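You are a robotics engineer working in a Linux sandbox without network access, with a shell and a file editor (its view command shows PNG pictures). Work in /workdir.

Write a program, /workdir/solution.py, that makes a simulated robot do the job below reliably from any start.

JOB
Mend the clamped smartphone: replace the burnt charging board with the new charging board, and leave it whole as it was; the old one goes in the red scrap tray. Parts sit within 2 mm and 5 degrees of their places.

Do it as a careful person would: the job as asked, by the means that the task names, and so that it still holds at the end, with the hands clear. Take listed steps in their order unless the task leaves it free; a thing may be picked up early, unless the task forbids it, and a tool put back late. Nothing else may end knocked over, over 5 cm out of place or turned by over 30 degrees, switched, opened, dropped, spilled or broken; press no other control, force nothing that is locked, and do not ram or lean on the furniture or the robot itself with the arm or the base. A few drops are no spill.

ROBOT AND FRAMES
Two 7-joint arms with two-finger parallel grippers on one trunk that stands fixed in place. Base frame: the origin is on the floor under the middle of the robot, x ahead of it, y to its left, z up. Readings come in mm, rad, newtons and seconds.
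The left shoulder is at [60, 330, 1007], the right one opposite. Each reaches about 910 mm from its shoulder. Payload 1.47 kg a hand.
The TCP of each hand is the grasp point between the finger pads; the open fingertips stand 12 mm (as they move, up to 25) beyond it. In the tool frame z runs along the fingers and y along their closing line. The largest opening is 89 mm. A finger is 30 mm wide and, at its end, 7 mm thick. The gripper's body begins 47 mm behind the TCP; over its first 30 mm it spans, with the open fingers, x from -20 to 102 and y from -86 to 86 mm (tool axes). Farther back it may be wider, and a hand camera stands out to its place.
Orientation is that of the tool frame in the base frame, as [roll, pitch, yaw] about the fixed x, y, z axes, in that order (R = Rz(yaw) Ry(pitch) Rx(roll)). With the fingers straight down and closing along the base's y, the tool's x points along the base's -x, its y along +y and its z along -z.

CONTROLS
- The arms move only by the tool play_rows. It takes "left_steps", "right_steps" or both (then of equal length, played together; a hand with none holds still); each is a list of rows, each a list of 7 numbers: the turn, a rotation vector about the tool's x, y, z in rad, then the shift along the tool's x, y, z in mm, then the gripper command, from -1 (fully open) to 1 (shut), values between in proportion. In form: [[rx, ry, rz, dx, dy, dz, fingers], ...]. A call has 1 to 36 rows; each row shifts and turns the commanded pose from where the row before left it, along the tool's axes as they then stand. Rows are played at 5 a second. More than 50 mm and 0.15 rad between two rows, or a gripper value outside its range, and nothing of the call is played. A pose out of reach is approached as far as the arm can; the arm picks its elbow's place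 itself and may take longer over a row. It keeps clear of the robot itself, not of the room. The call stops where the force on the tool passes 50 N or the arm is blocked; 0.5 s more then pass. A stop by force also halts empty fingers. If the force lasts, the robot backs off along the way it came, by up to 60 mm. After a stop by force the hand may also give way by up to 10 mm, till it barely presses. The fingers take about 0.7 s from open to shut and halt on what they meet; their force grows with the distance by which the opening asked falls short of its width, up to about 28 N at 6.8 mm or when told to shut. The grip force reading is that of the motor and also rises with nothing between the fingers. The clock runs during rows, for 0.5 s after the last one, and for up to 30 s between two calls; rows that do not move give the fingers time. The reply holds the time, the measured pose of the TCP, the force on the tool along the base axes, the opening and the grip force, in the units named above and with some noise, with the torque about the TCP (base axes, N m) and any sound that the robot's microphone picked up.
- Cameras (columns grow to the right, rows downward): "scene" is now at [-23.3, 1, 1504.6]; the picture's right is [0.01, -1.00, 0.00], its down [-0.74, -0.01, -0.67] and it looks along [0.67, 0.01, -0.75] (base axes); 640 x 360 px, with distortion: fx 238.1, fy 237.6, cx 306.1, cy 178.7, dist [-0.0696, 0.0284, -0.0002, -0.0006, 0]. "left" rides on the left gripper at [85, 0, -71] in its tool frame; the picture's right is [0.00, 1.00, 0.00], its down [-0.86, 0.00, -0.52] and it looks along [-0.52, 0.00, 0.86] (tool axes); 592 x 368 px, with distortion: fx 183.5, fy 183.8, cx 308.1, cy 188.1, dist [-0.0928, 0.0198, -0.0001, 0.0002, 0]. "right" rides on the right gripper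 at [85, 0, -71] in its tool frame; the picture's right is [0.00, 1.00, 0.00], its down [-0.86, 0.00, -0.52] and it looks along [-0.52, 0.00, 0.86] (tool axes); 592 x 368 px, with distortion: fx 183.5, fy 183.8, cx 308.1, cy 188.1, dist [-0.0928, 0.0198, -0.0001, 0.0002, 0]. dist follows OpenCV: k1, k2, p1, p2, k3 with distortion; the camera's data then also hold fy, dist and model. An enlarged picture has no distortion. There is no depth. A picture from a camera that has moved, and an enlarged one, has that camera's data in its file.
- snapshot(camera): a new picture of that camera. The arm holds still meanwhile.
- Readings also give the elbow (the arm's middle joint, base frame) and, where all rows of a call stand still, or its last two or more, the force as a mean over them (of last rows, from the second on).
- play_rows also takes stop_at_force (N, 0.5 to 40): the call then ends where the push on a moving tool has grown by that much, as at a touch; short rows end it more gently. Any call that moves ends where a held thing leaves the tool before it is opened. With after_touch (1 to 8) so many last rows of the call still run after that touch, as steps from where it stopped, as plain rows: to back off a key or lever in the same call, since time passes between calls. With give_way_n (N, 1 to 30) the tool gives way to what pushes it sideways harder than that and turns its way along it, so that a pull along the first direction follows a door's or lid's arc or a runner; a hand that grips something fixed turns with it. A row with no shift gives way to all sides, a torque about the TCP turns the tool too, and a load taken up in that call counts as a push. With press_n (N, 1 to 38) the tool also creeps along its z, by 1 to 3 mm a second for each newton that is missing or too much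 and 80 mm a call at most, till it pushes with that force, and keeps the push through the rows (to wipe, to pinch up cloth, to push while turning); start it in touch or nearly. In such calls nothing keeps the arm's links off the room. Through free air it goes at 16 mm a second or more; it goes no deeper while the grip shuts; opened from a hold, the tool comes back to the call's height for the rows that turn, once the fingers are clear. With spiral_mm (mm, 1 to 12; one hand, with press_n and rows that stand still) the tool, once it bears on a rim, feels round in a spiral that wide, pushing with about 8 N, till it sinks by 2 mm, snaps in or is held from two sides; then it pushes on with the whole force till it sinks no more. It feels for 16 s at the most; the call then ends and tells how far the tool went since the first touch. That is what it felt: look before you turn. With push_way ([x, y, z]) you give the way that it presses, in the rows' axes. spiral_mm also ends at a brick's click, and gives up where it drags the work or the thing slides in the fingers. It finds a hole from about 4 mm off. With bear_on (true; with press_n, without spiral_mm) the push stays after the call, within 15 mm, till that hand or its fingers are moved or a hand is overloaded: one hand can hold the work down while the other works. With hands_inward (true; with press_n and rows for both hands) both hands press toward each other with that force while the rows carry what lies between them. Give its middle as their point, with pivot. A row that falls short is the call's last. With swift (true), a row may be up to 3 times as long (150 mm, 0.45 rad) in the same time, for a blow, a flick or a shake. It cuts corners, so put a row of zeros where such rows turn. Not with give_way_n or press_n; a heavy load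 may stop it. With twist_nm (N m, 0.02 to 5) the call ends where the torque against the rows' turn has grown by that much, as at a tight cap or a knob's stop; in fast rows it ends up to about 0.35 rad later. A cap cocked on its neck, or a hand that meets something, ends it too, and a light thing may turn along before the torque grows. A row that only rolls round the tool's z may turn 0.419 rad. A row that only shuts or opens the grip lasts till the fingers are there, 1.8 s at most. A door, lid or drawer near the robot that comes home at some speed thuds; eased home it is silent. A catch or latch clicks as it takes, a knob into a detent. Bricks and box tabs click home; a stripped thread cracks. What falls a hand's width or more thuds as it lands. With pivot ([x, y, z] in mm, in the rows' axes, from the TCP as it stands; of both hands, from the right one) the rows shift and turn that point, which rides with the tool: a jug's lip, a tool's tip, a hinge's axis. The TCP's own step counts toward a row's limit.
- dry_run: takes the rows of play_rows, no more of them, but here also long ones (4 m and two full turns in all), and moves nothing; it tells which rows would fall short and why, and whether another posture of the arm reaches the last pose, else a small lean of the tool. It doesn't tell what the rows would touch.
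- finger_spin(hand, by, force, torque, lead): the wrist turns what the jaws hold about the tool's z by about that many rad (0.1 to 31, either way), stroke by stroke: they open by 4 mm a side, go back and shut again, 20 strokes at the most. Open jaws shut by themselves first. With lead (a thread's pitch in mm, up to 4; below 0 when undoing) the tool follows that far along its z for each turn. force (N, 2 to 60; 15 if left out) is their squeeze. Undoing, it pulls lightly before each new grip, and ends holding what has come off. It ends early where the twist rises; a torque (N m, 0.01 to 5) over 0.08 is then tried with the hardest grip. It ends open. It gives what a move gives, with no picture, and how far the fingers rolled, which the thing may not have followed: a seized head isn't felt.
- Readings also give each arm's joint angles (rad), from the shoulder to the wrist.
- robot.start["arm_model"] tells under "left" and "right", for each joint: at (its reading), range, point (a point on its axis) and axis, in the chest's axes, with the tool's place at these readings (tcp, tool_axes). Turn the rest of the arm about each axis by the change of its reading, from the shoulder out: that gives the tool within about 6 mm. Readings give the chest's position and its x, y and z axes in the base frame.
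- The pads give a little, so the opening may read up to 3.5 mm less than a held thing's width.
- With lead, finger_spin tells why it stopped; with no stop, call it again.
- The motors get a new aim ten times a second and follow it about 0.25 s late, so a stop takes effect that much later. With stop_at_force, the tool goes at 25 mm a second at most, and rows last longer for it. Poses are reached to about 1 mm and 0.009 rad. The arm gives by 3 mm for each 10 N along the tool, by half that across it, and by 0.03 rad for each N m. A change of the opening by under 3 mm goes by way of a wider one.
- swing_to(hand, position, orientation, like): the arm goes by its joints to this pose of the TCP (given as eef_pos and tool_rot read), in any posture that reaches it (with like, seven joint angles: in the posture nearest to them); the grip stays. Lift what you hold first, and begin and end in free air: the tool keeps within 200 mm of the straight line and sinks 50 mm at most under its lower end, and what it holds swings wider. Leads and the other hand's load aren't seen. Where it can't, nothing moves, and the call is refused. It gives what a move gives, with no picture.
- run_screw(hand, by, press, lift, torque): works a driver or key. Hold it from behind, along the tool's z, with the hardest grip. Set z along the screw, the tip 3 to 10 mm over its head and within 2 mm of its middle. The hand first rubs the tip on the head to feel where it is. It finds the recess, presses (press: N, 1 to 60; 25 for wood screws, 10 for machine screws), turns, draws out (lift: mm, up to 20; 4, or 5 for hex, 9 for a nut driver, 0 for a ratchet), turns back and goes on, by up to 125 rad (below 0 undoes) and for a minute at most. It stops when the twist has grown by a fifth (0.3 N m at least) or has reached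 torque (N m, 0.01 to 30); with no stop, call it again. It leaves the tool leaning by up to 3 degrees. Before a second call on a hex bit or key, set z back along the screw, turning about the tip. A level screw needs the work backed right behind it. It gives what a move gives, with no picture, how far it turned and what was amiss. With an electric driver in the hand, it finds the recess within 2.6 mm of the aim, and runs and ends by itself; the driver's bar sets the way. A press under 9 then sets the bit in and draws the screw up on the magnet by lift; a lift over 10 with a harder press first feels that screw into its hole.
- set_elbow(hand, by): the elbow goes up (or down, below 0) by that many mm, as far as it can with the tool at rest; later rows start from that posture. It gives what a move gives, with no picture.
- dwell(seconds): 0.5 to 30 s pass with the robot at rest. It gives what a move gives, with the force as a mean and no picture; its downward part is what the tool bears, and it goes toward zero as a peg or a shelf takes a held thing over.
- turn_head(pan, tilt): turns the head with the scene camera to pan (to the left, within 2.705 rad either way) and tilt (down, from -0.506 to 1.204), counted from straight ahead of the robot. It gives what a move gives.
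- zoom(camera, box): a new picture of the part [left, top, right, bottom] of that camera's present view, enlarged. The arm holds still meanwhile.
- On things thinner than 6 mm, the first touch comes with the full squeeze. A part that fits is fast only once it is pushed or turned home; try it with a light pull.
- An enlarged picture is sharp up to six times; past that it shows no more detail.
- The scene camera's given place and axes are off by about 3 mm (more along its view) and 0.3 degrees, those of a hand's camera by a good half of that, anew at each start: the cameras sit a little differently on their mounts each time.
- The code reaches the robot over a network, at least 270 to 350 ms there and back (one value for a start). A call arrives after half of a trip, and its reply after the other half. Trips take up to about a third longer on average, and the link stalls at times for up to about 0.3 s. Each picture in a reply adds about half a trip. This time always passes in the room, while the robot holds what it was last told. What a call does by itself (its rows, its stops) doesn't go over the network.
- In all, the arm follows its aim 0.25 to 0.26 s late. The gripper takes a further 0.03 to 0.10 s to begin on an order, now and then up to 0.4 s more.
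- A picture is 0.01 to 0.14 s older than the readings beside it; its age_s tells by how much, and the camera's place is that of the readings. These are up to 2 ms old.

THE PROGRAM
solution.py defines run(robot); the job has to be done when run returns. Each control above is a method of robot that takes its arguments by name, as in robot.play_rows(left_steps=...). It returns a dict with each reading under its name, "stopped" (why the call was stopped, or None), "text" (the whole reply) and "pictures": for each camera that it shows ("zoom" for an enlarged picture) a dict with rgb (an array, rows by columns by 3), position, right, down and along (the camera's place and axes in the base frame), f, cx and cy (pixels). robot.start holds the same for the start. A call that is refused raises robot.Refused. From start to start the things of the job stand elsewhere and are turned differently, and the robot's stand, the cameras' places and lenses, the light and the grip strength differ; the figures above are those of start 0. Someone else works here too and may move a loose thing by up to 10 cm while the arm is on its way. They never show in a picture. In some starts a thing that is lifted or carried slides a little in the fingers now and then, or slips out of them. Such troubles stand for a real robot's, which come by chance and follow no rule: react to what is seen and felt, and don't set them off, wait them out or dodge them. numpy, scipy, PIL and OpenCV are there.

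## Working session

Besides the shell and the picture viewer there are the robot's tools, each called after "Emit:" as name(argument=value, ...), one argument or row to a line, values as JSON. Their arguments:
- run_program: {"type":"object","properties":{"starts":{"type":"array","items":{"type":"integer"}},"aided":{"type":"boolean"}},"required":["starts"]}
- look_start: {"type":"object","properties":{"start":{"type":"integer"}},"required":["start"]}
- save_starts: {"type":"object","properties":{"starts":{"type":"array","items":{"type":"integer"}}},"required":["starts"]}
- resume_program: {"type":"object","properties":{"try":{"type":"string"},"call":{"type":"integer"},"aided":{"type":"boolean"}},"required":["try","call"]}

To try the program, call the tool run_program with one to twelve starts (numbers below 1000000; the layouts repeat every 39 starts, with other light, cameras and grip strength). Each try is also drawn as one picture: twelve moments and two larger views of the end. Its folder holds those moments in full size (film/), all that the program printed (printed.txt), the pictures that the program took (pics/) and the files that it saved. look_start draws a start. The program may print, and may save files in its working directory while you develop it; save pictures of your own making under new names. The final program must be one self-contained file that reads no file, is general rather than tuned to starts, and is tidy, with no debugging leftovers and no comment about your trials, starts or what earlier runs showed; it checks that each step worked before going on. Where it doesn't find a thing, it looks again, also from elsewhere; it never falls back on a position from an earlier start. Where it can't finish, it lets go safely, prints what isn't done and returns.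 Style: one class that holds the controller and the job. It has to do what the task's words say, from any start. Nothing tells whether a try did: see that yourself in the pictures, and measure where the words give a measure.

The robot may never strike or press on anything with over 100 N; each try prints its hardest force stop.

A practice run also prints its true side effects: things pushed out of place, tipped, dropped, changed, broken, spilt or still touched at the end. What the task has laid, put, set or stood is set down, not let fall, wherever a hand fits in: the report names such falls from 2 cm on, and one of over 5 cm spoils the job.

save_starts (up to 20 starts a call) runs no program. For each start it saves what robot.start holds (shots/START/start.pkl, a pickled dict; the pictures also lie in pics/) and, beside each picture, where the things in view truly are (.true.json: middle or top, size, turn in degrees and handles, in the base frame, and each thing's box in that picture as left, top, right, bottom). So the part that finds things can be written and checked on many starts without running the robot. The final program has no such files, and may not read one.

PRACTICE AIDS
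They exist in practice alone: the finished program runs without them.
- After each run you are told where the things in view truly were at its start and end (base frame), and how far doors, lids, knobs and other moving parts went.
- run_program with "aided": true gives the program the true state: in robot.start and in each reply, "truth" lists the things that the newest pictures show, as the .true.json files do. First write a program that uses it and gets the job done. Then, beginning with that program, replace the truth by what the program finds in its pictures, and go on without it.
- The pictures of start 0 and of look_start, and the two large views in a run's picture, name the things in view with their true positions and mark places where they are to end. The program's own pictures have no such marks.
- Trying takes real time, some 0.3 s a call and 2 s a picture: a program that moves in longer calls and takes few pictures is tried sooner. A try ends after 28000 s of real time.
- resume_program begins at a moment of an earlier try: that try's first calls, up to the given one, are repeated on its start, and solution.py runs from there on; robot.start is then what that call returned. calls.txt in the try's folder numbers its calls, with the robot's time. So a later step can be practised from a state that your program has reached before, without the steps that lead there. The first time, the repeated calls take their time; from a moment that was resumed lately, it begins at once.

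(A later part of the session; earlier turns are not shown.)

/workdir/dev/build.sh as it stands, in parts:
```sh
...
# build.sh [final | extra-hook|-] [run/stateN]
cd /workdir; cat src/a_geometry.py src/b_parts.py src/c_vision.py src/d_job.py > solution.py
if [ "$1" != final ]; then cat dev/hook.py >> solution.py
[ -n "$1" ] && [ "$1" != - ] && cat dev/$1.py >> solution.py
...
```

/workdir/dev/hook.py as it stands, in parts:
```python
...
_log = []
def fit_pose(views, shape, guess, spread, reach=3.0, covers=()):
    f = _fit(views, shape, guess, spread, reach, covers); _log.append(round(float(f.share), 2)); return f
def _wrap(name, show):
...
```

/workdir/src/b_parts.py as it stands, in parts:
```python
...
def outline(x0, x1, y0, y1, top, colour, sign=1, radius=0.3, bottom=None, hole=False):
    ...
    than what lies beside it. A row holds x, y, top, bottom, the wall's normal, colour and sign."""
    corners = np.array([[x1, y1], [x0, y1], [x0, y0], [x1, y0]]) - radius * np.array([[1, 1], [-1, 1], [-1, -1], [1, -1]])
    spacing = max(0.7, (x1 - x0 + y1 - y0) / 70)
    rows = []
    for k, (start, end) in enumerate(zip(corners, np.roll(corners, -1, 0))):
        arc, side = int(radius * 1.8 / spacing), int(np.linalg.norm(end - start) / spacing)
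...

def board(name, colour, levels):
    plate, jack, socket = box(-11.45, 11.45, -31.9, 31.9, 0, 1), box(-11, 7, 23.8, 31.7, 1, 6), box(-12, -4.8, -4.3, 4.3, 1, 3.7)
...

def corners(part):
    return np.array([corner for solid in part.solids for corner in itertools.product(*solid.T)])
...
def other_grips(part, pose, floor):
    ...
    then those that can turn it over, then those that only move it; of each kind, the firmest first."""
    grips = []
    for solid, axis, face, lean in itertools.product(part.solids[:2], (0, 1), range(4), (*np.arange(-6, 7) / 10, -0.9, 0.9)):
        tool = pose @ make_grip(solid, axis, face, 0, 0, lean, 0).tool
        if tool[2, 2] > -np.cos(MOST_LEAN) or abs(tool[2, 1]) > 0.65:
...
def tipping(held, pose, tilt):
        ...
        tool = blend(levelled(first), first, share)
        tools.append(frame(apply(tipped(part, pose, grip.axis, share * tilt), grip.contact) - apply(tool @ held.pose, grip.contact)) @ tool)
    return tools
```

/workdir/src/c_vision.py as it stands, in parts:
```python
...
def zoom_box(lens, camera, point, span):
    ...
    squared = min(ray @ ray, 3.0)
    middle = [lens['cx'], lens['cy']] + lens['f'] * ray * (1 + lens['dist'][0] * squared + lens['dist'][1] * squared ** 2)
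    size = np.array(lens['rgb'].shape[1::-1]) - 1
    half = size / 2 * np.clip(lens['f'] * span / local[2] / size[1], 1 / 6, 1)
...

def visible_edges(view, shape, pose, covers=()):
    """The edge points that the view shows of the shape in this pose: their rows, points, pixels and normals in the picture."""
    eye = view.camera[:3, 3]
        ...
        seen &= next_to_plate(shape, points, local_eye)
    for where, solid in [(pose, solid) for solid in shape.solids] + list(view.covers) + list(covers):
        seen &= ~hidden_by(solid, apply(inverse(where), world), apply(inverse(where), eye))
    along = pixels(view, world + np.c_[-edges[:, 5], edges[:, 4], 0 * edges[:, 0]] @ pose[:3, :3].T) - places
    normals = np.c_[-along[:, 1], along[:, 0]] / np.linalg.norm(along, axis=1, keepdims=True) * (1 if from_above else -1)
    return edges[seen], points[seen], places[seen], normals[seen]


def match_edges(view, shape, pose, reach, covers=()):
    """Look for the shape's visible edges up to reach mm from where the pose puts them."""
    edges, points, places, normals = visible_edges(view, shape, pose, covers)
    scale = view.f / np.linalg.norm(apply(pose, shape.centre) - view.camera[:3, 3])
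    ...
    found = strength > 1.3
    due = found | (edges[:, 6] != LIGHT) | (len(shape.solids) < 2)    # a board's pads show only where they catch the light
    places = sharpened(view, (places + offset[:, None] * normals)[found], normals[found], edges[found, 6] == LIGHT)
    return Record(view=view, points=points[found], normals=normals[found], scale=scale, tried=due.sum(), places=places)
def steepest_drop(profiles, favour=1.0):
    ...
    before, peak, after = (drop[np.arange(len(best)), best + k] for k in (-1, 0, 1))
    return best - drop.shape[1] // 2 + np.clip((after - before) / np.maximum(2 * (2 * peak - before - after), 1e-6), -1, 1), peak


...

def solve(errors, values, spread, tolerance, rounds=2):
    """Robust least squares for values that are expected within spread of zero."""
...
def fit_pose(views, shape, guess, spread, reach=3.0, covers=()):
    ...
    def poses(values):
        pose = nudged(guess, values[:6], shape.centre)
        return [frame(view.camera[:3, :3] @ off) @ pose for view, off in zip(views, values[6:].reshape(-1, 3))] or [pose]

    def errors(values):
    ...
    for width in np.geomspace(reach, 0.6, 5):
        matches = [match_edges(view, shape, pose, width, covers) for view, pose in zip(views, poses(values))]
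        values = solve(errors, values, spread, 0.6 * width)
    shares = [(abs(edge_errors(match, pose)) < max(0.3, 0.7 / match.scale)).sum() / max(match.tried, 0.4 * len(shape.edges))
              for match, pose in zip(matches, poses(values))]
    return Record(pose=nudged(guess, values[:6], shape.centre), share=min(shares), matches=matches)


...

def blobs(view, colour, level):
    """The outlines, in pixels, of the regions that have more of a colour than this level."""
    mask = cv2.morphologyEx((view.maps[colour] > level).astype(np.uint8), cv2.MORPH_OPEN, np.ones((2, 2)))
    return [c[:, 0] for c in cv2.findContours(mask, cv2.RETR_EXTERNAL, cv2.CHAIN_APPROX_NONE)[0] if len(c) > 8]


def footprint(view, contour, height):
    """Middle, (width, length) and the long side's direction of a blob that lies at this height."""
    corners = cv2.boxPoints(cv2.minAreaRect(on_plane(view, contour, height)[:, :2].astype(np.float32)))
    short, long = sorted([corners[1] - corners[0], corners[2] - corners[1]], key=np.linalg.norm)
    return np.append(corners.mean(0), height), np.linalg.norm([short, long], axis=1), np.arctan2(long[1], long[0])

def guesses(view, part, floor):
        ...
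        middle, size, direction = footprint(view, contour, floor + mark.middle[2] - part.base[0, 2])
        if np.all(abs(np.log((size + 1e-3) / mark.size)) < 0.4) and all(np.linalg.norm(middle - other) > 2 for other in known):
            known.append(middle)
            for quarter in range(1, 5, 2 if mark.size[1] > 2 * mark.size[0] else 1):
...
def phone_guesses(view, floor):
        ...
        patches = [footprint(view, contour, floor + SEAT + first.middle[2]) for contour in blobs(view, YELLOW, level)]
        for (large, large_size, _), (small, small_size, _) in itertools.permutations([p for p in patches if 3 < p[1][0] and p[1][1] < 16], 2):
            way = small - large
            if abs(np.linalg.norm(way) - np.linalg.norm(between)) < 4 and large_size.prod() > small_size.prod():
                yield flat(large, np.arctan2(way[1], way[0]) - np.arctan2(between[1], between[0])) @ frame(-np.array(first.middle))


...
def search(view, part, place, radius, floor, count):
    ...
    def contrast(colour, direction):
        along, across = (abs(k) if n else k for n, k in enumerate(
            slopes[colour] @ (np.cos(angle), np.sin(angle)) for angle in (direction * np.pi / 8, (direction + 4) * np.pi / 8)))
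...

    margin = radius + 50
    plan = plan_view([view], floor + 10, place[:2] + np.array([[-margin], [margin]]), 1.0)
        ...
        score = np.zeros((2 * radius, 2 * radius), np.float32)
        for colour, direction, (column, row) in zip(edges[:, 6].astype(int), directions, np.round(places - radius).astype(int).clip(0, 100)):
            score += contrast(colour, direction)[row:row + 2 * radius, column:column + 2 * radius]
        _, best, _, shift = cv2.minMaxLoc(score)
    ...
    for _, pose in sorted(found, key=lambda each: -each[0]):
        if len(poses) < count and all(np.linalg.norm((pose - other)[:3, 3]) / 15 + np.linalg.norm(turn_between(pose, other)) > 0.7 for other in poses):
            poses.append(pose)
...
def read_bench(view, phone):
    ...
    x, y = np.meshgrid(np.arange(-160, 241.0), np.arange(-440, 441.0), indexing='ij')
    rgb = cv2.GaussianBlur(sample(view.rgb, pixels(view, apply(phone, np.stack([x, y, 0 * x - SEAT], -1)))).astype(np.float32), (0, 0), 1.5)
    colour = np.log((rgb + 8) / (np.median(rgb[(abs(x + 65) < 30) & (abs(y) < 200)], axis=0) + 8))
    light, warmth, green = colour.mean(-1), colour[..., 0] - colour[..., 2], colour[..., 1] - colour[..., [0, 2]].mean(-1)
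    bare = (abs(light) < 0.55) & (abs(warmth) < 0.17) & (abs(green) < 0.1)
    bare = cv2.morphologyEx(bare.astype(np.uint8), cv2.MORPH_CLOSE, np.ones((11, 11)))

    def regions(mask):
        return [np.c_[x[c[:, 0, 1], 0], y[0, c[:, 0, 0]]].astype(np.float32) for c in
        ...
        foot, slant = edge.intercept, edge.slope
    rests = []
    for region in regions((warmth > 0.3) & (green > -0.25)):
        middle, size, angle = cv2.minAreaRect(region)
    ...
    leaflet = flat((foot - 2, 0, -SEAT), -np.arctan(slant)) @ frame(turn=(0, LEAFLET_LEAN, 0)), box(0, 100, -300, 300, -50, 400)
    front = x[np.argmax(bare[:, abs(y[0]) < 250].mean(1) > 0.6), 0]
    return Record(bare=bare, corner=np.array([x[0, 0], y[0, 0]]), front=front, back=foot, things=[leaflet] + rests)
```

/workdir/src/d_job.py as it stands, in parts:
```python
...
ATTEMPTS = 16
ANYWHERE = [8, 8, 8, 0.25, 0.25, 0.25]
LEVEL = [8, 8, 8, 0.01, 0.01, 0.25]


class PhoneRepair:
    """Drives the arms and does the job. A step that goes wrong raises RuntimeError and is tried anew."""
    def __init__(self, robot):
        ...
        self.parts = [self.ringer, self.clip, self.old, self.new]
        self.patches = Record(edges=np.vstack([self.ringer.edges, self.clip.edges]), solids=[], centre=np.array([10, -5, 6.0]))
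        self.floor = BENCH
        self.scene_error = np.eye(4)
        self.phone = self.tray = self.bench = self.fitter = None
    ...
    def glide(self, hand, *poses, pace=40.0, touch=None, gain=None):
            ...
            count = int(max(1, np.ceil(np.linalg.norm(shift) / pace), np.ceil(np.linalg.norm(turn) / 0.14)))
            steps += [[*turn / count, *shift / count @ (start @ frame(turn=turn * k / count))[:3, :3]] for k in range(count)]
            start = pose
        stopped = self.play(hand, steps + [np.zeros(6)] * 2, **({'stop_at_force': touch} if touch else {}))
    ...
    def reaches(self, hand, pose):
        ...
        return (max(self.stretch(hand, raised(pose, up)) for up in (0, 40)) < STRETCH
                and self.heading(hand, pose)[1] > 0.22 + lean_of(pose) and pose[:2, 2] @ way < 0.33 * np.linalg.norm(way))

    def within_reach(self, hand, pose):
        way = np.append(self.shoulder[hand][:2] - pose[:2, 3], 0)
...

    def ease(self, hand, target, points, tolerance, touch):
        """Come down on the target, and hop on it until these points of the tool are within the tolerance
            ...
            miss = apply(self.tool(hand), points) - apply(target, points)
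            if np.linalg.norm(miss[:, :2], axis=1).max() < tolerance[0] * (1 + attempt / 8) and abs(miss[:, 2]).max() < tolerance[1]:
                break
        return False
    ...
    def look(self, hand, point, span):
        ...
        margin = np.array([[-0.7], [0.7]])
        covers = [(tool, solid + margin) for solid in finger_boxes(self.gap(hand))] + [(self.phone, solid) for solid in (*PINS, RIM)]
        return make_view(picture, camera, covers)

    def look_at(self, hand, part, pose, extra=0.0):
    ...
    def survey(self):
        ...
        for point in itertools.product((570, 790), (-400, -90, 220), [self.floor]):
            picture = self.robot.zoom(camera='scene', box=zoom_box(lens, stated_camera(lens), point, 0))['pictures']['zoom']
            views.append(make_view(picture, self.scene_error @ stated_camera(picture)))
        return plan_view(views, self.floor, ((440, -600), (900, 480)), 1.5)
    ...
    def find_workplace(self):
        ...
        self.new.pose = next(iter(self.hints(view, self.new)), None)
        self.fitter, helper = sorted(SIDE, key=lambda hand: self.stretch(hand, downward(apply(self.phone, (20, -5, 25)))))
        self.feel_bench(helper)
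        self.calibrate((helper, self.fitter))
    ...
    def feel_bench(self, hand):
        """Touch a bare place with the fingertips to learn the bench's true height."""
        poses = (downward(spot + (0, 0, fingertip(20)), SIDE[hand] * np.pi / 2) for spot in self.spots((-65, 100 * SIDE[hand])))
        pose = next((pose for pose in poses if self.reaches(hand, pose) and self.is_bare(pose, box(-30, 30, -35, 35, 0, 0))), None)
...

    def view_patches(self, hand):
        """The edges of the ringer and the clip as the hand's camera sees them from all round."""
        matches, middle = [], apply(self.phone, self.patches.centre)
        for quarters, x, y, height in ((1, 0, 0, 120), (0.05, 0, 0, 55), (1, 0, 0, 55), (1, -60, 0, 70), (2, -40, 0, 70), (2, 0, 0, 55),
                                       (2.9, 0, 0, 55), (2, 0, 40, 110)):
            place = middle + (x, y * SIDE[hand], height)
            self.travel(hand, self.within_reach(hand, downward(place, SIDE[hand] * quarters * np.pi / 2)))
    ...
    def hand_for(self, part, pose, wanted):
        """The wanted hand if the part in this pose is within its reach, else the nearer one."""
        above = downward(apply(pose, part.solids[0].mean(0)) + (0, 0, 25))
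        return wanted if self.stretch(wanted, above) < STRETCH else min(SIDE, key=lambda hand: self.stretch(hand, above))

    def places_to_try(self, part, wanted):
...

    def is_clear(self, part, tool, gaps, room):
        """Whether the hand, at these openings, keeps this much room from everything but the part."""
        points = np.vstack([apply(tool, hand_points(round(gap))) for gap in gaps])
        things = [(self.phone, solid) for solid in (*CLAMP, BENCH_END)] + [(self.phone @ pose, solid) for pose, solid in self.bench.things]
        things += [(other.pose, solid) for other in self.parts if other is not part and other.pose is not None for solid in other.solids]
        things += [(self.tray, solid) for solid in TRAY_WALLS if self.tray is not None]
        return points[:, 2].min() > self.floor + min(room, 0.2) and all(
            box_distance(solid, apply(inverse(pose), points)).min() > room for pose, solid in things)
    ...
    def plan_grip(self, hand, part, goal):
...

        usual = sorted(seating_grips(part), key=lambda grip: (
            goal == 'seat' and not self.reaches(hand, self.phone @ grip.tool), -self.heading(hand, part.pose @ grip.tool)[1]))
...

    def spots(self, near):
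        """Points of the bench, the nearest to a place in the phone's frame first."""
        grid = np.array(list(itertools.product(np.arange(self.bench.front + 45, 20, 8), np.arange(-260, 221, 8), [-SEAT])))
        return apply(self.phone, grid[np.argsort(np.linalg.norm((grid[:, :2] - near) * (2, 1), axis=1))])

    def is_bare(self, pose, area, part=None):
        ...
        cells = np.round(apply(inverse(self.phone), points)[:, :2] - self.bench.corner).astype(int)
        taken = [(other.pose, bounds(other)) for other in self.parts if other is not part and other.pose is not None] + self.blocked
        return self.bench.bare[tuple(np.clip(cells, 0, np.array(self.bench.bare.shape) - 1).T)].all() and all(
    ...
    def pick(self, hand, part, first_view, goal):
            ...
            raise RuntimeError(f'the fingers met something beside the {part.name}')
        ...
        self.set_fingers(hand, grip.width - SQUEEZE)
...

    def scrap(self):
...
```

```bash
cd /workdir; rm -rf src_v2; cp -r src src_v2; python - <<'E'
import sys; sys.path.insert(0,'dev')
from edit import *
p='src/b_parts.py'
edit(p,
("""    corners = np.array([[x1, y1], [x0, y1], [x0, y0], [x1, y0]]) - radius * np.array([[1, 1], [-1, 1], [-1, -1], [1, -1]])
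""","""    centres = np.array([[x1, y1], [x0, y1], [x0, y0], [x1, y0]], float)
    centres -= radius * np.array([[1, 1], [-1, 1], [-1, -1], [1, -1]])
"""),
("zip(corners, np.roll(corners, -1, 0))","zip(centres, np.roll(centres, -1, 0))"),
(between(p,"def board(name","def corners(part)"),'''def make_part(name, **description):
    """A part is described by:
    edges, back: the edge points that a camera sees from above and from below
    solids, base: its boxes, the one to grip first, and the box that it lies on
    centre, holes: the point that a camera aims at, and the mouths of its holes
    mark: a coloured area that tells it from afar
    seating: the grip for which there is room inside the phone
    snaps: whether it clicks home on its pins
    steepest: up to this tilt it can be stood on an edge and drawn over onto its underside."""
    return Record(name=name, pose=None, **description)


def board(name, colour, levels):
    plate = box(-11.45, 11.45, -31.9, 31.9, 0, 1)
    jack = box(-11, 7, 23.8, 31.7, 1, 6)
    socket = box(-12, -4.8, -4.3, 4.3, 1, 3.7)
    holes = [(5, 9, 0), (-1, -21, 0)]
    edges = [outline(*plate[:, :2].T.ravel(), 1, colour, radius=2, bottom=0),
             outline(*jack[:, :2].T.ravel(), 6, colour, -1, bottom=1),
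             *[bore(x, y, 1.85, 1, colour, bottom=0) for x, y, _ in holes],
             *[outline(5, 9, y - 1.3, y + 1.3, 1.1, LIGHT) for y in (-26.8, -13.8, -9.8)]]
    back = [outline(*plate[:, :2].T.ravel(), 0, colour, radius=2, bottom=1),
            *[bore(x, y, 1.85, 0, colour, bottom=1) for x, y, _ in holes]]
    return make_part(name, edges=np.vstack(edges), back=np.vstack(back), solids=[jack, plate, socket], base=plate,
                     centre=np.array([0, 0, 1.0]), holes=holes, snaps=False, steepest=1.57,
                     mark=Record(colour=colour, levels=levels, middle=(0, 0, 1), size=(23, 62)),
                     seating=Record(axis=1, offset=0.0, bite=3.9, lean=0.0))


def ringer():
    body = box(-7, 25, -33, -6, 1, 6.3)
    holes = [(-1, -21, 1), (19, -21, 1)]
    edges = [outline(4, 14, -22, -10.5, 6.6, YELLOW), outline(2, 16, -24, -8.5, 6.4, LIGHT),
             *[bore(x, y, 1.8, 6.3, LIGHT) for x, y, _ in holes]]
    back = [outline(-7, 25, -33, -6, 1, LIGHT, -1, radius=2, bottom=6.3),
            *[bore(x, y, 1.8, 1, LIGHT) for x, y, _ in holes]]
    return make_part('ringer', edges=np.vstack(edges), back=np.vstack(back), solids=[body], base=body,
                     centre=np.array([9, -19.5, 6.0]), holes=holes, snaps=True, steepest=1.8,
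                     mark=Record(colour=YELLOW, levels=(0.09, 0.14), middle=(9, -16.25, 6.6), size=(10, 11.5)),
                     seating=Record(axis=0, offset=-2.0, bite=4.3, lean=0.0))


def clip():
    body = box(0, 24, 2, 16, 1, 5.7)
    holes = [(5, 9, 1), (19, 9, 1)]
    edges = [outline(9, 15, 5, 13, 5.9, YELLOW), outline(0, 24, 1.95, 16.05, 5.7, LIGHT, radius=2),
             *[bore(x, y, 1.75, 5.7, LIGHT) for x, y, _ in holes]]
    back = [outline(0, 24, 1.95, 16.05, 1, LIGHT, radius=2), *[bore(x, y, 1.75, 1, LIGHT) for x, y, _ in holes]]
    return make_part('flex clip', edges=np.vstack(edges), back=np.vstack(back), solids=[body], base=body,
                     centre=np.array([12, 9, 5.5]), holes=holes, snaps=True, steepest=1.8,
                     mark=Record(colour=YELLOW, levels=(0.09, 0.14), middle=(12, 9, 5.9), size=(6, 8)),
                     seating=Record(axis=1, offset=11.3, bite=4.04, lean=-0.075))


BENCH = 740.0      # nominal height of the bench, checked by touch
SEAT = 20.0        # the clamp holds the board's seat this far above the bench
PIN_TOP = 4.3
PINS = [box(x - 1.6, x + 1.6, y - 1.6, y + 1.6, 0, PIN_TOP) for x, y in ((5, 9), (-1, -21), (19, 9), (19, -21))]
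RIM = box(-14.5, -10.3, -37.5, 37.5, 0, 2)    # where the phone's rim and its shadow blur a board's edge
CLAMP = [box(-27, 153, -75, 75, -20, -12),        # base plate
         box(-14.5, 141, -37.5, 37.5, -12, 1),    # phone
         box(50, 114, -51, 51, -12, 1.2),         # jaws
         box(70, 94, -90, -51, -20, 4),           # spindle
         box(35.5, 102, -28, 28, 1, 2.8),         # battery
         box(24, 110, 5, 13, 1, 3.1),             # flex cable
         box(104, 138, -33, 33, 1, 5),            # main board
         *[box(x - 4, x + 4, y - 4, y + 4, -12, -10.5) for x in (-15, 141) for y in (-64, 64)]]    # bolts
TRAY_SIZE, TRAY_ROOM, TRAY_FLOOR = np.array([85, 110]), (40, 52, 19), 4.0
TRAY_WALLS = [box(-43, -38, -55, 55, 0, 20), box(38, 43, -55, 55, 0, 20),
              box(-43, 43, -55, -50, 0, 20), box(-43, 43, 50, 55, 0, 20)]
LEAFLET_LEAN = 0.26
BENCH_END = box(-300, 300, 372, 600, -50, 400)    # the hands keep out of what lies this far beyond the tray


'''),
("""    grips = []
    for solid, axis, face, lean in itertools.product(part.solids[:2], (0, 1), range(4), (*np.arange(-6, 7) / 10, -0.9, 0.9)):
""","""    grips, leans = [], (*np.arange(-6, 7) / 10, -0.9, 0.9)
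    for solid, axis, face, lean in itertools.product(part.solids[:2], (0, 1), range(4), leans):
"""),
("""        tools.append(frame(apply(tipped(part, pose, grip.axis, share * tilt), grip.contact) - apply(tool @ held.pose, grip.contact)) @ tool)
""","""        contact = apply(tipped(part, pose, grip.axis, share * tilt), grip.contact)
        tools.append(frame(contact - apply(tool @ held.pose, grip.contact)) @ tool)
"""))
p='src/c_vision.py'
edit(p,
("""    middle = [lens['cx'], lens['cy']] + lens['f'] * ray * (1 + lens['dist'][0] * squared + lens['dist'][1] * squared ** 2)
""","""    distortion = 1 + lens['dist'][0] * squared + lens['dist'][1] * squared ** 2
    middle = [lens['cx'], lens['cy']] + lens['f'] * ray * distortion
"""),
('''"""The edge points that the view shows of the shape in this pose: their rows, points, pixels and normals in the picture."""''',
 '''"""The edge points that the view shows of the shape in this pose: their rows, points, pixels and normals."""'''),
("""    normals = np.c_[-along[:, 1], along[:, 0]] / np.linalg.norm(along, axis=1, keepdims=True) * (1 if from_above else -1)
    return edges[seen], points[seen], places[seen], normals[seen]
""","""    normals = np.c_[-along[:, 1], along[:, 0]] / np.linalg.norm(along, axis=1, keepdims=True)
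    return edges[seen], points[seen], places[seen], normals[seen] * (1 if from_above else -1)
"""),
("""    due = found | (edges[:, 6] != LIGHT) | (len(shape.solids) < 2)    # a board's pads show only where they catch the light
""","""    due = found | (edges[:, 6] != LIGHT) | (len(shape.solids) < 2)    # a board's pads show only in some light
"""),
("""    return best - drop.shape[1] // 2 + np.clip((after - before) / np.maximum(2 * (2 * peak - before - after), 1e-6), -1, 1), peak
""","""    fraction = np.clip((after - before) / np.maximum(2 * (2 * peak - before - after), 1e-6), -1, 1)
    return best - drop.shape[1] // 2 + fraction, peak
"""),
("""        return [frame(view.camera[:3, :3] @ off) @ pose for view, off in zip(views, values[6:].reshape(-1, 3))] or [pose]
""","""        offsets = values[6:].reshape(-1, 3)
        return [frame(view.camera[:3, :3] @ offset) @ pose for view, offset in zip(views, offsets)] or [pose]
"""),
("""    shares = [(abs(edge_errors(match, pose)) < max(0.3, 0.7 / match.scale)).sum() / max(match.tried, 0.4 * len(shape.edges))
              for match, pose in zip(matches, poses(values))]
    return Record(pose=nudged(guess, values[:6], shape.centre), share=min(shares), matches=matches)
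""","""    share = min(borne_out(match, pose) / max(match.tried, 0.4 * len(shape.edges))
                for match, pose in zip(matches, poses(values)))
    return Record(pose=nudged(guess, values[:6], shape.centre), share=share, matches=matches)
"""),
("def solve(errors","""def borne_out(match, pose):
    \"\"\"How many of the matched edge points lie where the pose puts them.\"\"\"
    return (abs(edge_errors(match, pose)) < max(0.3, 0.7 / match.scale)).sum()


def solve(errors"""),
("""def blobs(view, colour, level):
    \"\"\"The outlines, in pixels, of the regions that have more of a colour than this level.\"\"\"
    mask = cv2.morphologyEx((view.maps[colour] > level).astype(np.uint8), cv2.MORPH_OPEN, np.ones((2, 2)))
    return [c[:, 0] for c in cv2.findContours(mask, cv2.RETR_EXTERNAL, cv2.CHAIN_APPROX_NONE)[0] if len(c) > 8]
""","""def regions(mask, thinnest):
    \"\"\"The outlines, in pixels, of the mask's regions.\"\"\"
    mask = cv2.morphologyEx(mask.astype(np.uint8), cv2.MORPH_OPEN, np.ones((thinnest, thinnest)))
    return [contour[:, 0] for contour in cv2.findContours(mask, cv2.RETR_EXTERNAL, cv2.CHAIN_APPROX_NONE)[0]]


def blobs(view, colour, level):
    \"\"\"The outlines of the regions that have more of a colour than this level.\"\"\"
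    return [contour for contour in regions(view.maps[colour] > level, 2) if len(contour) > 8]
"""),
("""    corners = cv2.boxPoints(cv2.minAreaRect(on_plane(view, contour, height)[:, :2].astype(np.float32)))
    short, long = sorted([corners[1] - corners[0], corners[2] - corners[1]], key=np.linalg.norm)
    return np.append(corners.mean(0), height),""","""    points = cv2.boxPoints(cv2.minAreaRect(on_plane(view, contour, height)[:, :2].astype(np.float32)))
    short, long = sorted([points[1] - points[0], points[2] - points[1]], key=np.linalg.norm)
    return np.append(points.mean(0), height),"""),
("""        if np.all(abs(np.log((size + 1e-3) / mark.size)) < 0.4) and all(np.linalg.norm(middle - other) > 2 for other in known):
""","""        right_size = np.all(abs(np.log((size + 1e-3) / mark.size)) < 0.4)
        if right_size and all(np.linalg.norm(middle - other) > 2 for other in known):
"""),
("""        for (large, large_size, _), (small, small_size, _) in itertools.permutations([p for p in patches if 3 < p[1][0] and p[1][1] < 16], 2):
            way = small - large
            if abs(np.linalg.norm(way) - np.linalg.norm(between)) < 4 and large_size.prod() > small_size.prod():
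                yield flat(large, np.arctan2(way[1], way[0]) - np.arctan2(between[1], between[0])) @ frame(-np.array(first.middle))
""","""        patches = [(middle, size.prod()) for middle, size, _ in patches if 3 < size[0] and size[1] < 16]
        for (large, large_area), (small, small_area) in itertools.permutations(patches, 2):
            way = small - large
            if abs(np.linalg.norm(way) - np.linalg.norm(between)) < 4 and large_area > small_area:
                yaw = np.arctan2(way[1], way[0]) - np.arctan2(between[1], between[0])
                yield flat(large, yaw) @ frame(-np.array(first.middle))
"""),
(between(p,"        along, across = (abs(k)","    margin = radius + 50"),'''        cos, sin = np.cos(direction * np.pi / 8), np.sin(direction * np.pi / 8)
        edge = np.clip(slopes[colour] @ (cos, sin) - abs(slopes[colour] @ (-sin, cos)), 0, 1).astype(np.float32)
        return cv2.GaussianBlur(cv2.dilate(edge, np.ones((2, 2))), (3, 3), 0)

    def difference(first, second):
        return np.linalg.norm((first - second)[:3, 3]) / 15 + np.linalg.norm(turn_between(first, second))

'''),
("""        for colour, direction, (column, row) in zip(edges[:, 6].astype(int), directions, np.round(places - radius).astype(int).clip(0, 100)):
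""","""        windows = np.round(places - radius).astype(int).clip(0, 100)
        for colour, direction, (column, row) in zip(edges[:, 6].astype(int), directions, windows):
"""),
("all(np.linalg.norm((pose - other)[:3, 3]) / 15 + np.linalg.norm(turn_between(pose, other)) > 0.7 for other in poses)","all(difference(pose, other) > 0.7 for other in poses)"),
("""    rgb = cv2.GaussianBlur(sample(view.rgb, pixels(view, apply(phone, np.stack([x, y, 0 * x - SEAT], -1)))).astype(np.float32), (0, 0), 1.5)
""","""    rgb = sample(view.rgb, pixels(view, apply(phone, np.stack([x, y, 0 * x - SEAT], -1))))
    rgb = cv2.GaussianBlur(rgb.astype(np.float32), (0, 0), 1.5)
"""),
("""    light, warmth, green = colour.mean(-1), colour[..., 0] - colour[..., 2], colour[..., 1] - colour[..., [0, 2]].mean(-1)
""","""    light, warmth, green = colour.mean(-1), colour @ (1, 0, -1), colour @ (-0.5, 1, -0.5)
"""),
(between(p,"    def regions(mask):","    paper = "),""),
(between(p,"    rests = []\n","    front = x["),'''    face = flat((foot - 2, 0, -SEAT), -np.arctan(slant)) @ frame(turn=(0, LEAFLET_LEAN, 0))
    things = [(face, box(0, 100, -300, 300, -50, 400))]

    for contour in regions((warmth > 0.3) & (green > -0.25), 3):
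        middle, size, angle = cv2.minAreaRect(np.c_[x[contour[:, 1], 0], y[0, contour[:, 0]]].astype(np.float32))
        if 18 < min(size) < 42 and 40 < max(size) < 125 and box_distance(CLAMP[0], np.array([[*middle, -15]]))[0] > 0:
            rest = box(-size[0] / 2, size[0] / 2, -size[1] / 2, size[1] / 2, 0, 8)
            things.append((flat([*middle, -SEAT], np.radians(angle)), rest))

'''),
("things=[leaflet] + rests)","things=things)"))
p='src/d_job.py'
edit(p,
("""        self.patches = Record(edges=np.vstack([self.ringer.edges, self.clip.edges]), solids=[], centre=np.array([10, -5, 6.0]))
""","""        self.patches = Record(edges=np.vstack([self.ringer.edges, self.clip.edges]), solids=[],
                              centre=np.array([10, -5, 6.0]))    # the two together show where the phone is
"""),
("""            steps += [[*turn / count, *shift / count @ (start @ frame(turn=turn * k / count))[:3, :3]] for k in range(count)]
""","""            for k in range(count):
                steps.append([*turn / count, *shift / count @ (start @ frame(turn=turn * k / count))[:3, :3]])
"""),
("""                and self.heading(hand, pose)[1] > 0.22 + lean_of(pose) and pose""","""                and self.heading(hand, pose)[1] > 0.22 + lean_of(pose)
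                and pose"""),
("""            if np.linalg.norm(miss[:, :2], axis=1).max() < tolerance[0] * (1 + attempt / 8) and abs(miss[:, 2]).max() < tolerance[1]:
""","""            sideways, upright = np.linalg.norm(miss[:, :2], axis=1).max(), abs(miss[:, 2]).max()
            if sideways < tolerance[0] * (1 + attempt / 8) and upright < tolerance[1]:
"""),
("""        covers = [(tool, solid + margin) for solid in finger_boxes(self.gap(hand))] + [(self.phone, solid) for solid in (*PINS, RIM)]
        return make_view(picture, camera, covers)
""","""        fingers = [(tool, solid + margin) for solid in finger_boxes(self.gap(hand))]
        return make_view(picture, camera, fingers + [(self.phone, solid) for solid in (*PINS, RIM)])
"""),
("""            picture = self.robot.zoom(camera='scene', box=zoom_box(lens, stated_camera(lens), point, 0))['pictures']['zoom']
""","""            area = zoom_box(lens, stated_camera(lens), point, 0)
            picture = self.robot.zoom(camera='scene', box=area)['pictures']['zoom']
"""),
("""        self.fitter, helper = sorted(SIDE, key=lambda hand: self.stretch(hand, downward(apply(self.phone, (20, -5, 25)))))
""","""        self.fitter, helper = self.hands_by_reach(apply(self.phone, (20, -5, 25)))
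"""),
("    def within_reach(self, hand, pose):","""    def hands_by_reach(self, point):
        \"\"\"Both hands, first the one that has to stretch less for this point.\"\"\"
        return sorted(SIDE, key=lambda hand: self.stretch(hand, downward(point)))

    def within_reach(self, hand, pose):"""),
(between(p,"        poses = (downward(spot + (0, 0, fingertip(20))","    def view_patches"),'''        for spot in self.spots((-65, 100 * SIDE[hand])):
            pose = downward(spot + (0, 0, fingertip(20)), SIDE[hand] * np.pi / 2)
            if self.reaches(hand, pose) and self.is_bare(pose, box(-30, 30, -35, 35, 0, 0)):
                self.travel(hand, pose)
                self.set_fingers(hand, 20)
                if self.touch_down(hand, pose, 6, 10):
                    self.floor = self.lowest(hand, self.tool(hand)) + 0.15
                    self.phone = flat((*self.phone[:2, 3], self.floor + SEAT), yaw_of(self.phone))
                self.glide(hand, raised(pose, 45))
                return

'''),
("    def ease(self, hand","""    def touch_down(self, hand, pose, above, below):
        \"\"\"Go down to a little above the pose, then slowly to a little below it; tells whether something was met.\"\"\"
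        return (self.glide(hand, raised(pose, above), pace=5, touch=3)
                or self.glide(hand, raised(pose, -below), pace=1.5, touch=2.5, gain=0))

    def ease(self, hand"""),
("""                if self.glide(hand, raised(tool, 5), pace=5, touch=3) or self.glide(hand, raised(tool, -3), pace=1.5, touch=3):
""","""                if self.touch_down(hand, tool, 5, 3):
"""),
("""        if not self.glide(held.hand, raised(first, 4), pace=5, touch=3):
            self.glide(held.hand, raised(first, -3), pace=1.5, touch=2.5, gain=0)
""","""        self.touch_down(held.hand, first, 4, 3)
"""),
("""        for quarters, x, y, height in ((1, 0, 0, 120), (0.05, 0, 0, 55), (1, 0, 0, 55), (1, -60, 0, 70), (2, -40, 0, 70), (2, 0, 0, 55),
                                       (2.9, 0, 0, 55), (2, 0, 40, 110)):
""","""        for quarters, x, y, height in VIEWPOINTS:
"""),
("LEVEL = [8, 8, 8, 0.01, 0.01, 0.25]\n","""LEVEL = [8, 8, 8, 0.01, 0.01, 0.25]
VIEWPOINTS = [(1, 0, 0, 120), (0.05, 0, 0, 55), (1, 0, 0, 55), (1, -60, 0, 70), (2, -40, 0, 70), (2, 0, 0, 55),
              (2.9, 0, 0, 55), (2, 0, 40, 110)]    # for measuring a hand's camera: quarter turns and place
"""),
("ANYWHERE = [8, 8, 8, 0.25, 0.25, 0.25]\n","ANYWHERE = [8, 8, 8, 0.25, 0.25, 0.25]    # how far a fit may shift and turn from its guess\n"),
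("""        above = downward(apply(pose, part.solids[0].mean(0)) + (0, 0, 25))
        return wanted if self.stretch(wanted, above) < STRETCH else min(SIDE, key=lambda hand: self.stretch(hand, above))
""","""        above = apply(pose, part.solids[0].mean(0)) + (0, 0, 25)
        return wanted if self.stretch(wanted, downward(above)) < STRETCH else self.hands_by_reach(above)[0]
"""),
("""        things = [(self.phone, solid) for solid in (*CLAMP, BENCH_END)] + [(self.phone @ pose, solid) for pose, solid in self.bench.things]
        things += [(other.pose, solid) for other in self.parts if other is not part and other.pose is not None for solid in other.solids]
""","""        things = [(self.phone, solid) for solid in (*CLAMP, BENCH_END)]
        things += [(self.phone @ pose, solid) for pose, solid in self.bench.things]
        things += [(other.pose, solid) for other in self.others(part) for solid in other.solids]
"""),
("    def is_clear(self, part","""    def others(self, part):
        return [other for other in self.parts if other is not part and other.pose is not None]

    def is_clear(self, part"""),
(between(p,"        usual = sorted(seating_grips","    def spots("),'''        def awkwardness(grip):
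            unfit = goal == 'seat' and not self.reaches(hand, self.phone @ grip.tool)
            return unfit, -self.heading(hand, part.pose @ grip.tool)[1]

        usual = sorted(seating_grips(part), key=awkwardness) if part.pose[2, 2] > 0.7 else []
        return (next(filter(feasible, usual), None)
                or next(filter(feasible, other_grips(part, part.pose, self.floor)), None))

'''),
("""        grid = np.array(list(itertools.product(np.arange(self.bench.front + 45, 20, 8), np.arange(-260, 221, 8), [-SEAT])))
""","""        grid = np.array([(x, y, -SEAT) for x in np.arange(self.bench.front + 45, 20, 8) for y in range(-260, 221, 8)])
"""),
("[(other.pose, bounds(other)) for other in self.parts if other is not part and other.pose is not None] + self.blocked","[(other.pose, bounds(other)) for other in self.others(part)] + self.blocked"),
("""        self.held = Record(part=part, hand=hand, grip=grip, pose=centred(grip, inverse(self.tool(hand)) @ part.pose), balked=False)
""","""        in_hand = centred(grip, inverse(self.tool(hand)) @ part.pose)
        self.held = Record(part=part, hand=hand, grip=grip, pose=in_hand, balked=False)
"""),
(between(p,"        fit = fit_pose([view], held.part, tool @ held.pose, np.array([2, 0.5","        if fit.share < 0.55:\n            raise RuntimeError(f'the {held.part.name} has shifted"),
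'''        slid, turned = np.array([[2, 0.5, 0.03, 0.004, 0.004, 0.02], [4, 0.5, 2, 0.02, 0.2, 0.02]])[:, order]
        fit = fit_pose([view], held.part, tool @ held.pose, slid, 2.0)
        if fit.share < 0.7:
            fit = max(fit, fit_pose([view], held.part, tool @ held.pose, turned, 4.0), key=lambda each: each.share)
'''),
(between(p,"        lying = frame(turn=over","        raise RuntimeError(f'there is no free place"),'''        tilt -= over
        lying = standing(part, frame(turn=over * np.eye(3)[grip.axis]) @ frame(-part.centre), 0)
        next_grips = seating_grips(part)
        if over:
            next_grips = [other for other in other_grips(part, lying, 0)[:8] if not other.moves_only]
        area = bounds(part) + np.array([[-14], [14]])
        near = (-62, -10 + 45 * SIDE[taker] * (1 if part.snaps else -1))
        for spot, yaw in itertools.product(self.spots(near), (0, np.pi, np.pi / 2, -np.pi / 2)):
            pose = flat(spot, yaw_of(self.phone) + yaw) @ lying
            toppled = tipped(part, pose, grip.axis, 3 * np.sign(tilt)) if abs(tilt) > 1 else pose
            if (self.is_bare(pose, area, part) and self.on_bench(part, toppled)
                    and all(self.has_room(hand, part, tool, grip, 4) for tool in tipping(held, pose, tilt)[::3])
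                    and any(self.has_room(taker, part, pose @ other.tool, other, 4) for other in next_grips)):
                self.lower(pose, tilt)
                return
'''),
("np.all(abs(apply(inverse(tray) @ pose, box_points(bounds(part), 100))[:, :2]) < np.array(TRAY_SIZE) / 2 - 12)","np.all(abs(apply(inverse(tray) @ pose, corners(part))[:, :2]) < TRAY_SIZE / 2 - 12)"),
("""            if not (self.reaches(hand, target) and self.is_clear(part, target, (held.grip.width, held.grip.opening), -0.3)):
""","""            if not self.has_room(hand, part, target, held.grip, -0.3):
"""),
("""            if not self.ease(hand, raised(target, travel_on_pins + 1.5), apply(held.pose, part.holes), (0.35, 1.0), touch=2.5):
""","""            holes = apply(held.pose, part.holes)
            if not self.ease(hand, raised(target, travel_on_pins + 1.5), holes, (0.35, 1.0), touch=2.5):
"""),
("""        fit = fit_pose([self.look_at(self.fitter, part, self.phone, 10)], part, self.phone, [3, 3, 0.01, 1e-3, 1e-3, 0.1], 2.0, covers)
""","""        view = self.look_at(self.fitter, part, self.phone, 10)
        fit = fit_pose([view], part, self.phone, [3, 3, 0.01, 1e-3, 1e-3, 0.1], 2.0)
"""),
("""        covers = [(self.phone, other.solids[0]) for other in (self.clip, self.ringer)
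                  if not part.snaps and self.misfit(other, other.pose) < 1]
""",""),
("""        fit = best_fit(view, self.old, [self.old.pose, *guesses(view, self.old, self.floor + TRAY_FLOOR)], ANYWHERE, 0.45)
""","""        poses = [self.old.pose, *guesses(view, self.old, self.floor + TRAY_FLOOR)]
        fit = best_fit(view, self.old, poses, ANYWHERE, 0.45)
"""),
("""    def hand_at(self, goal):
        return min(SIDE, key=lambda hand: self.stretch(hand, downward(self.tray[:3, 3]))) if goal == 'tray' else self.fitter

""",""),
("taker = self.hand_at(goal)","taker = self.hands_by_reach(self.tray[:3, 3])[0] if goal == 'tray' else self.fitter"),
("""                    hand = self.held.hand
                    self.glide(hand, raised(self.aim[hand], self.floor - self.lowest(hand, self.aim[hand])), pace=3, touch=3)
""","""                    hand, now = self.held.hand, self.aim[self.held.hand]
                    self.glide(hand, raised(now, self.floor - self.lowest(hand, now)), pace=3, touch=3)
"""))
# the extra covers are no longer passed by anyone
edit('src/c_vision.py',
("def visible_edges(view, shape, pose, covers=()):","def visible_edges(view, shape, pose):"),("+ list(view.covers) + list(covers):","+ list(view.covers):"),
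("def match_edges(view, shape, pose, reach, covers=()):","def match_edges(view, shape, pose, reach):"),("visible_edges(view, shape, pose, covers)","visible_edges(view, shape, pose)"),
("reach=3.0, covers=()):","reach=3.0):"),("pose, width, covers)","pose, width)"))
edit('dev/hook.py',("reach=3.0, covers=()):","reach=3.0):"),("spread, reach, covers)","spread, reach)"))
E
dev/build.sh final; awk 'length>120{print FILENAME":"FNR": "$0}' src/*.py
cat > /tmp/eq.py <<'E'
import pickle,glob,json,cv2,numpy as np,types
def load(d):
    m={}; exec(''.join(open(f'/workdir/{d}/{n}.py').read() for n in('a_geometry','b_parts','c_vision','d_job')),m); return types.SimpleNamespace(**m)
A,B=load('src_v2'),load('src')
def flat(x):
    if isinstance(x,types.SimpleNamespace): return flat([v for k,v in sorted(vars(x).items()) if k not in('view',)])
    if isinstance(x,(list,tuple,types.GeneratorType)): return np.concatenate([flat(y) for y in x]+[[]])
    if x is None or isinstance(x,str): return np.zeros(0)
    return np.asarray(x,float).ravel()
def plan(M,run):
    vs=[]
    for f in sorted(glob.glob(f'runs/{run}/pics/*_zoom.json'))[:6]:
        d=json.load(open(f)); d['rgb']=cv2.imread(f[:-4]+'png')[:,:,::-1].copy(); vs.append(M.make_view(d,M.stated_camera(d)))
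    return M.plan_view(vs,740,((440,-600),(900,480)),1.5)
def res(M,run):
    v=plan(M,run); g=list(M.phone_guesses(v,740)); new=M.board('n',M.GREEN,(.05,.1)); gs=list(M.guesses(v,new,744))
    return dict(parts=[new,M.ringer(),M.clip(),M.CLAMP,M.PINS,M.TRAY_WALLS],g=g,gs=gs,bench=M.read_bench(v,g[0]),tray=M.tray_in(v,740),fit=M.fit_pose([v],new,gs[0],M.LEVEL),search=M.search(v,new,gs[0][:3,3],25,740,5))
for run in('026_start31','026_start38'):
    a,b=res(A,run),res(B,run)
    print({k:float(abs(flat(a[k])-flat(b[k])).max()) for k in a})
E
python /tmp/eq.py
```

```text
1427 solution.py
{'parts': 0.0, 'g': 0.0, 'gs': 0.0, 'bench': 0.0, 'tray': 0.0, 'fit': 0.0, 'search': 0.0}
{'parts': 0.0, 'g': 0.0, 'gs': 0.0, 'bench': 0.0, 'tray': 0.0, 'fit': 0.0, 'search': 0.0}
```

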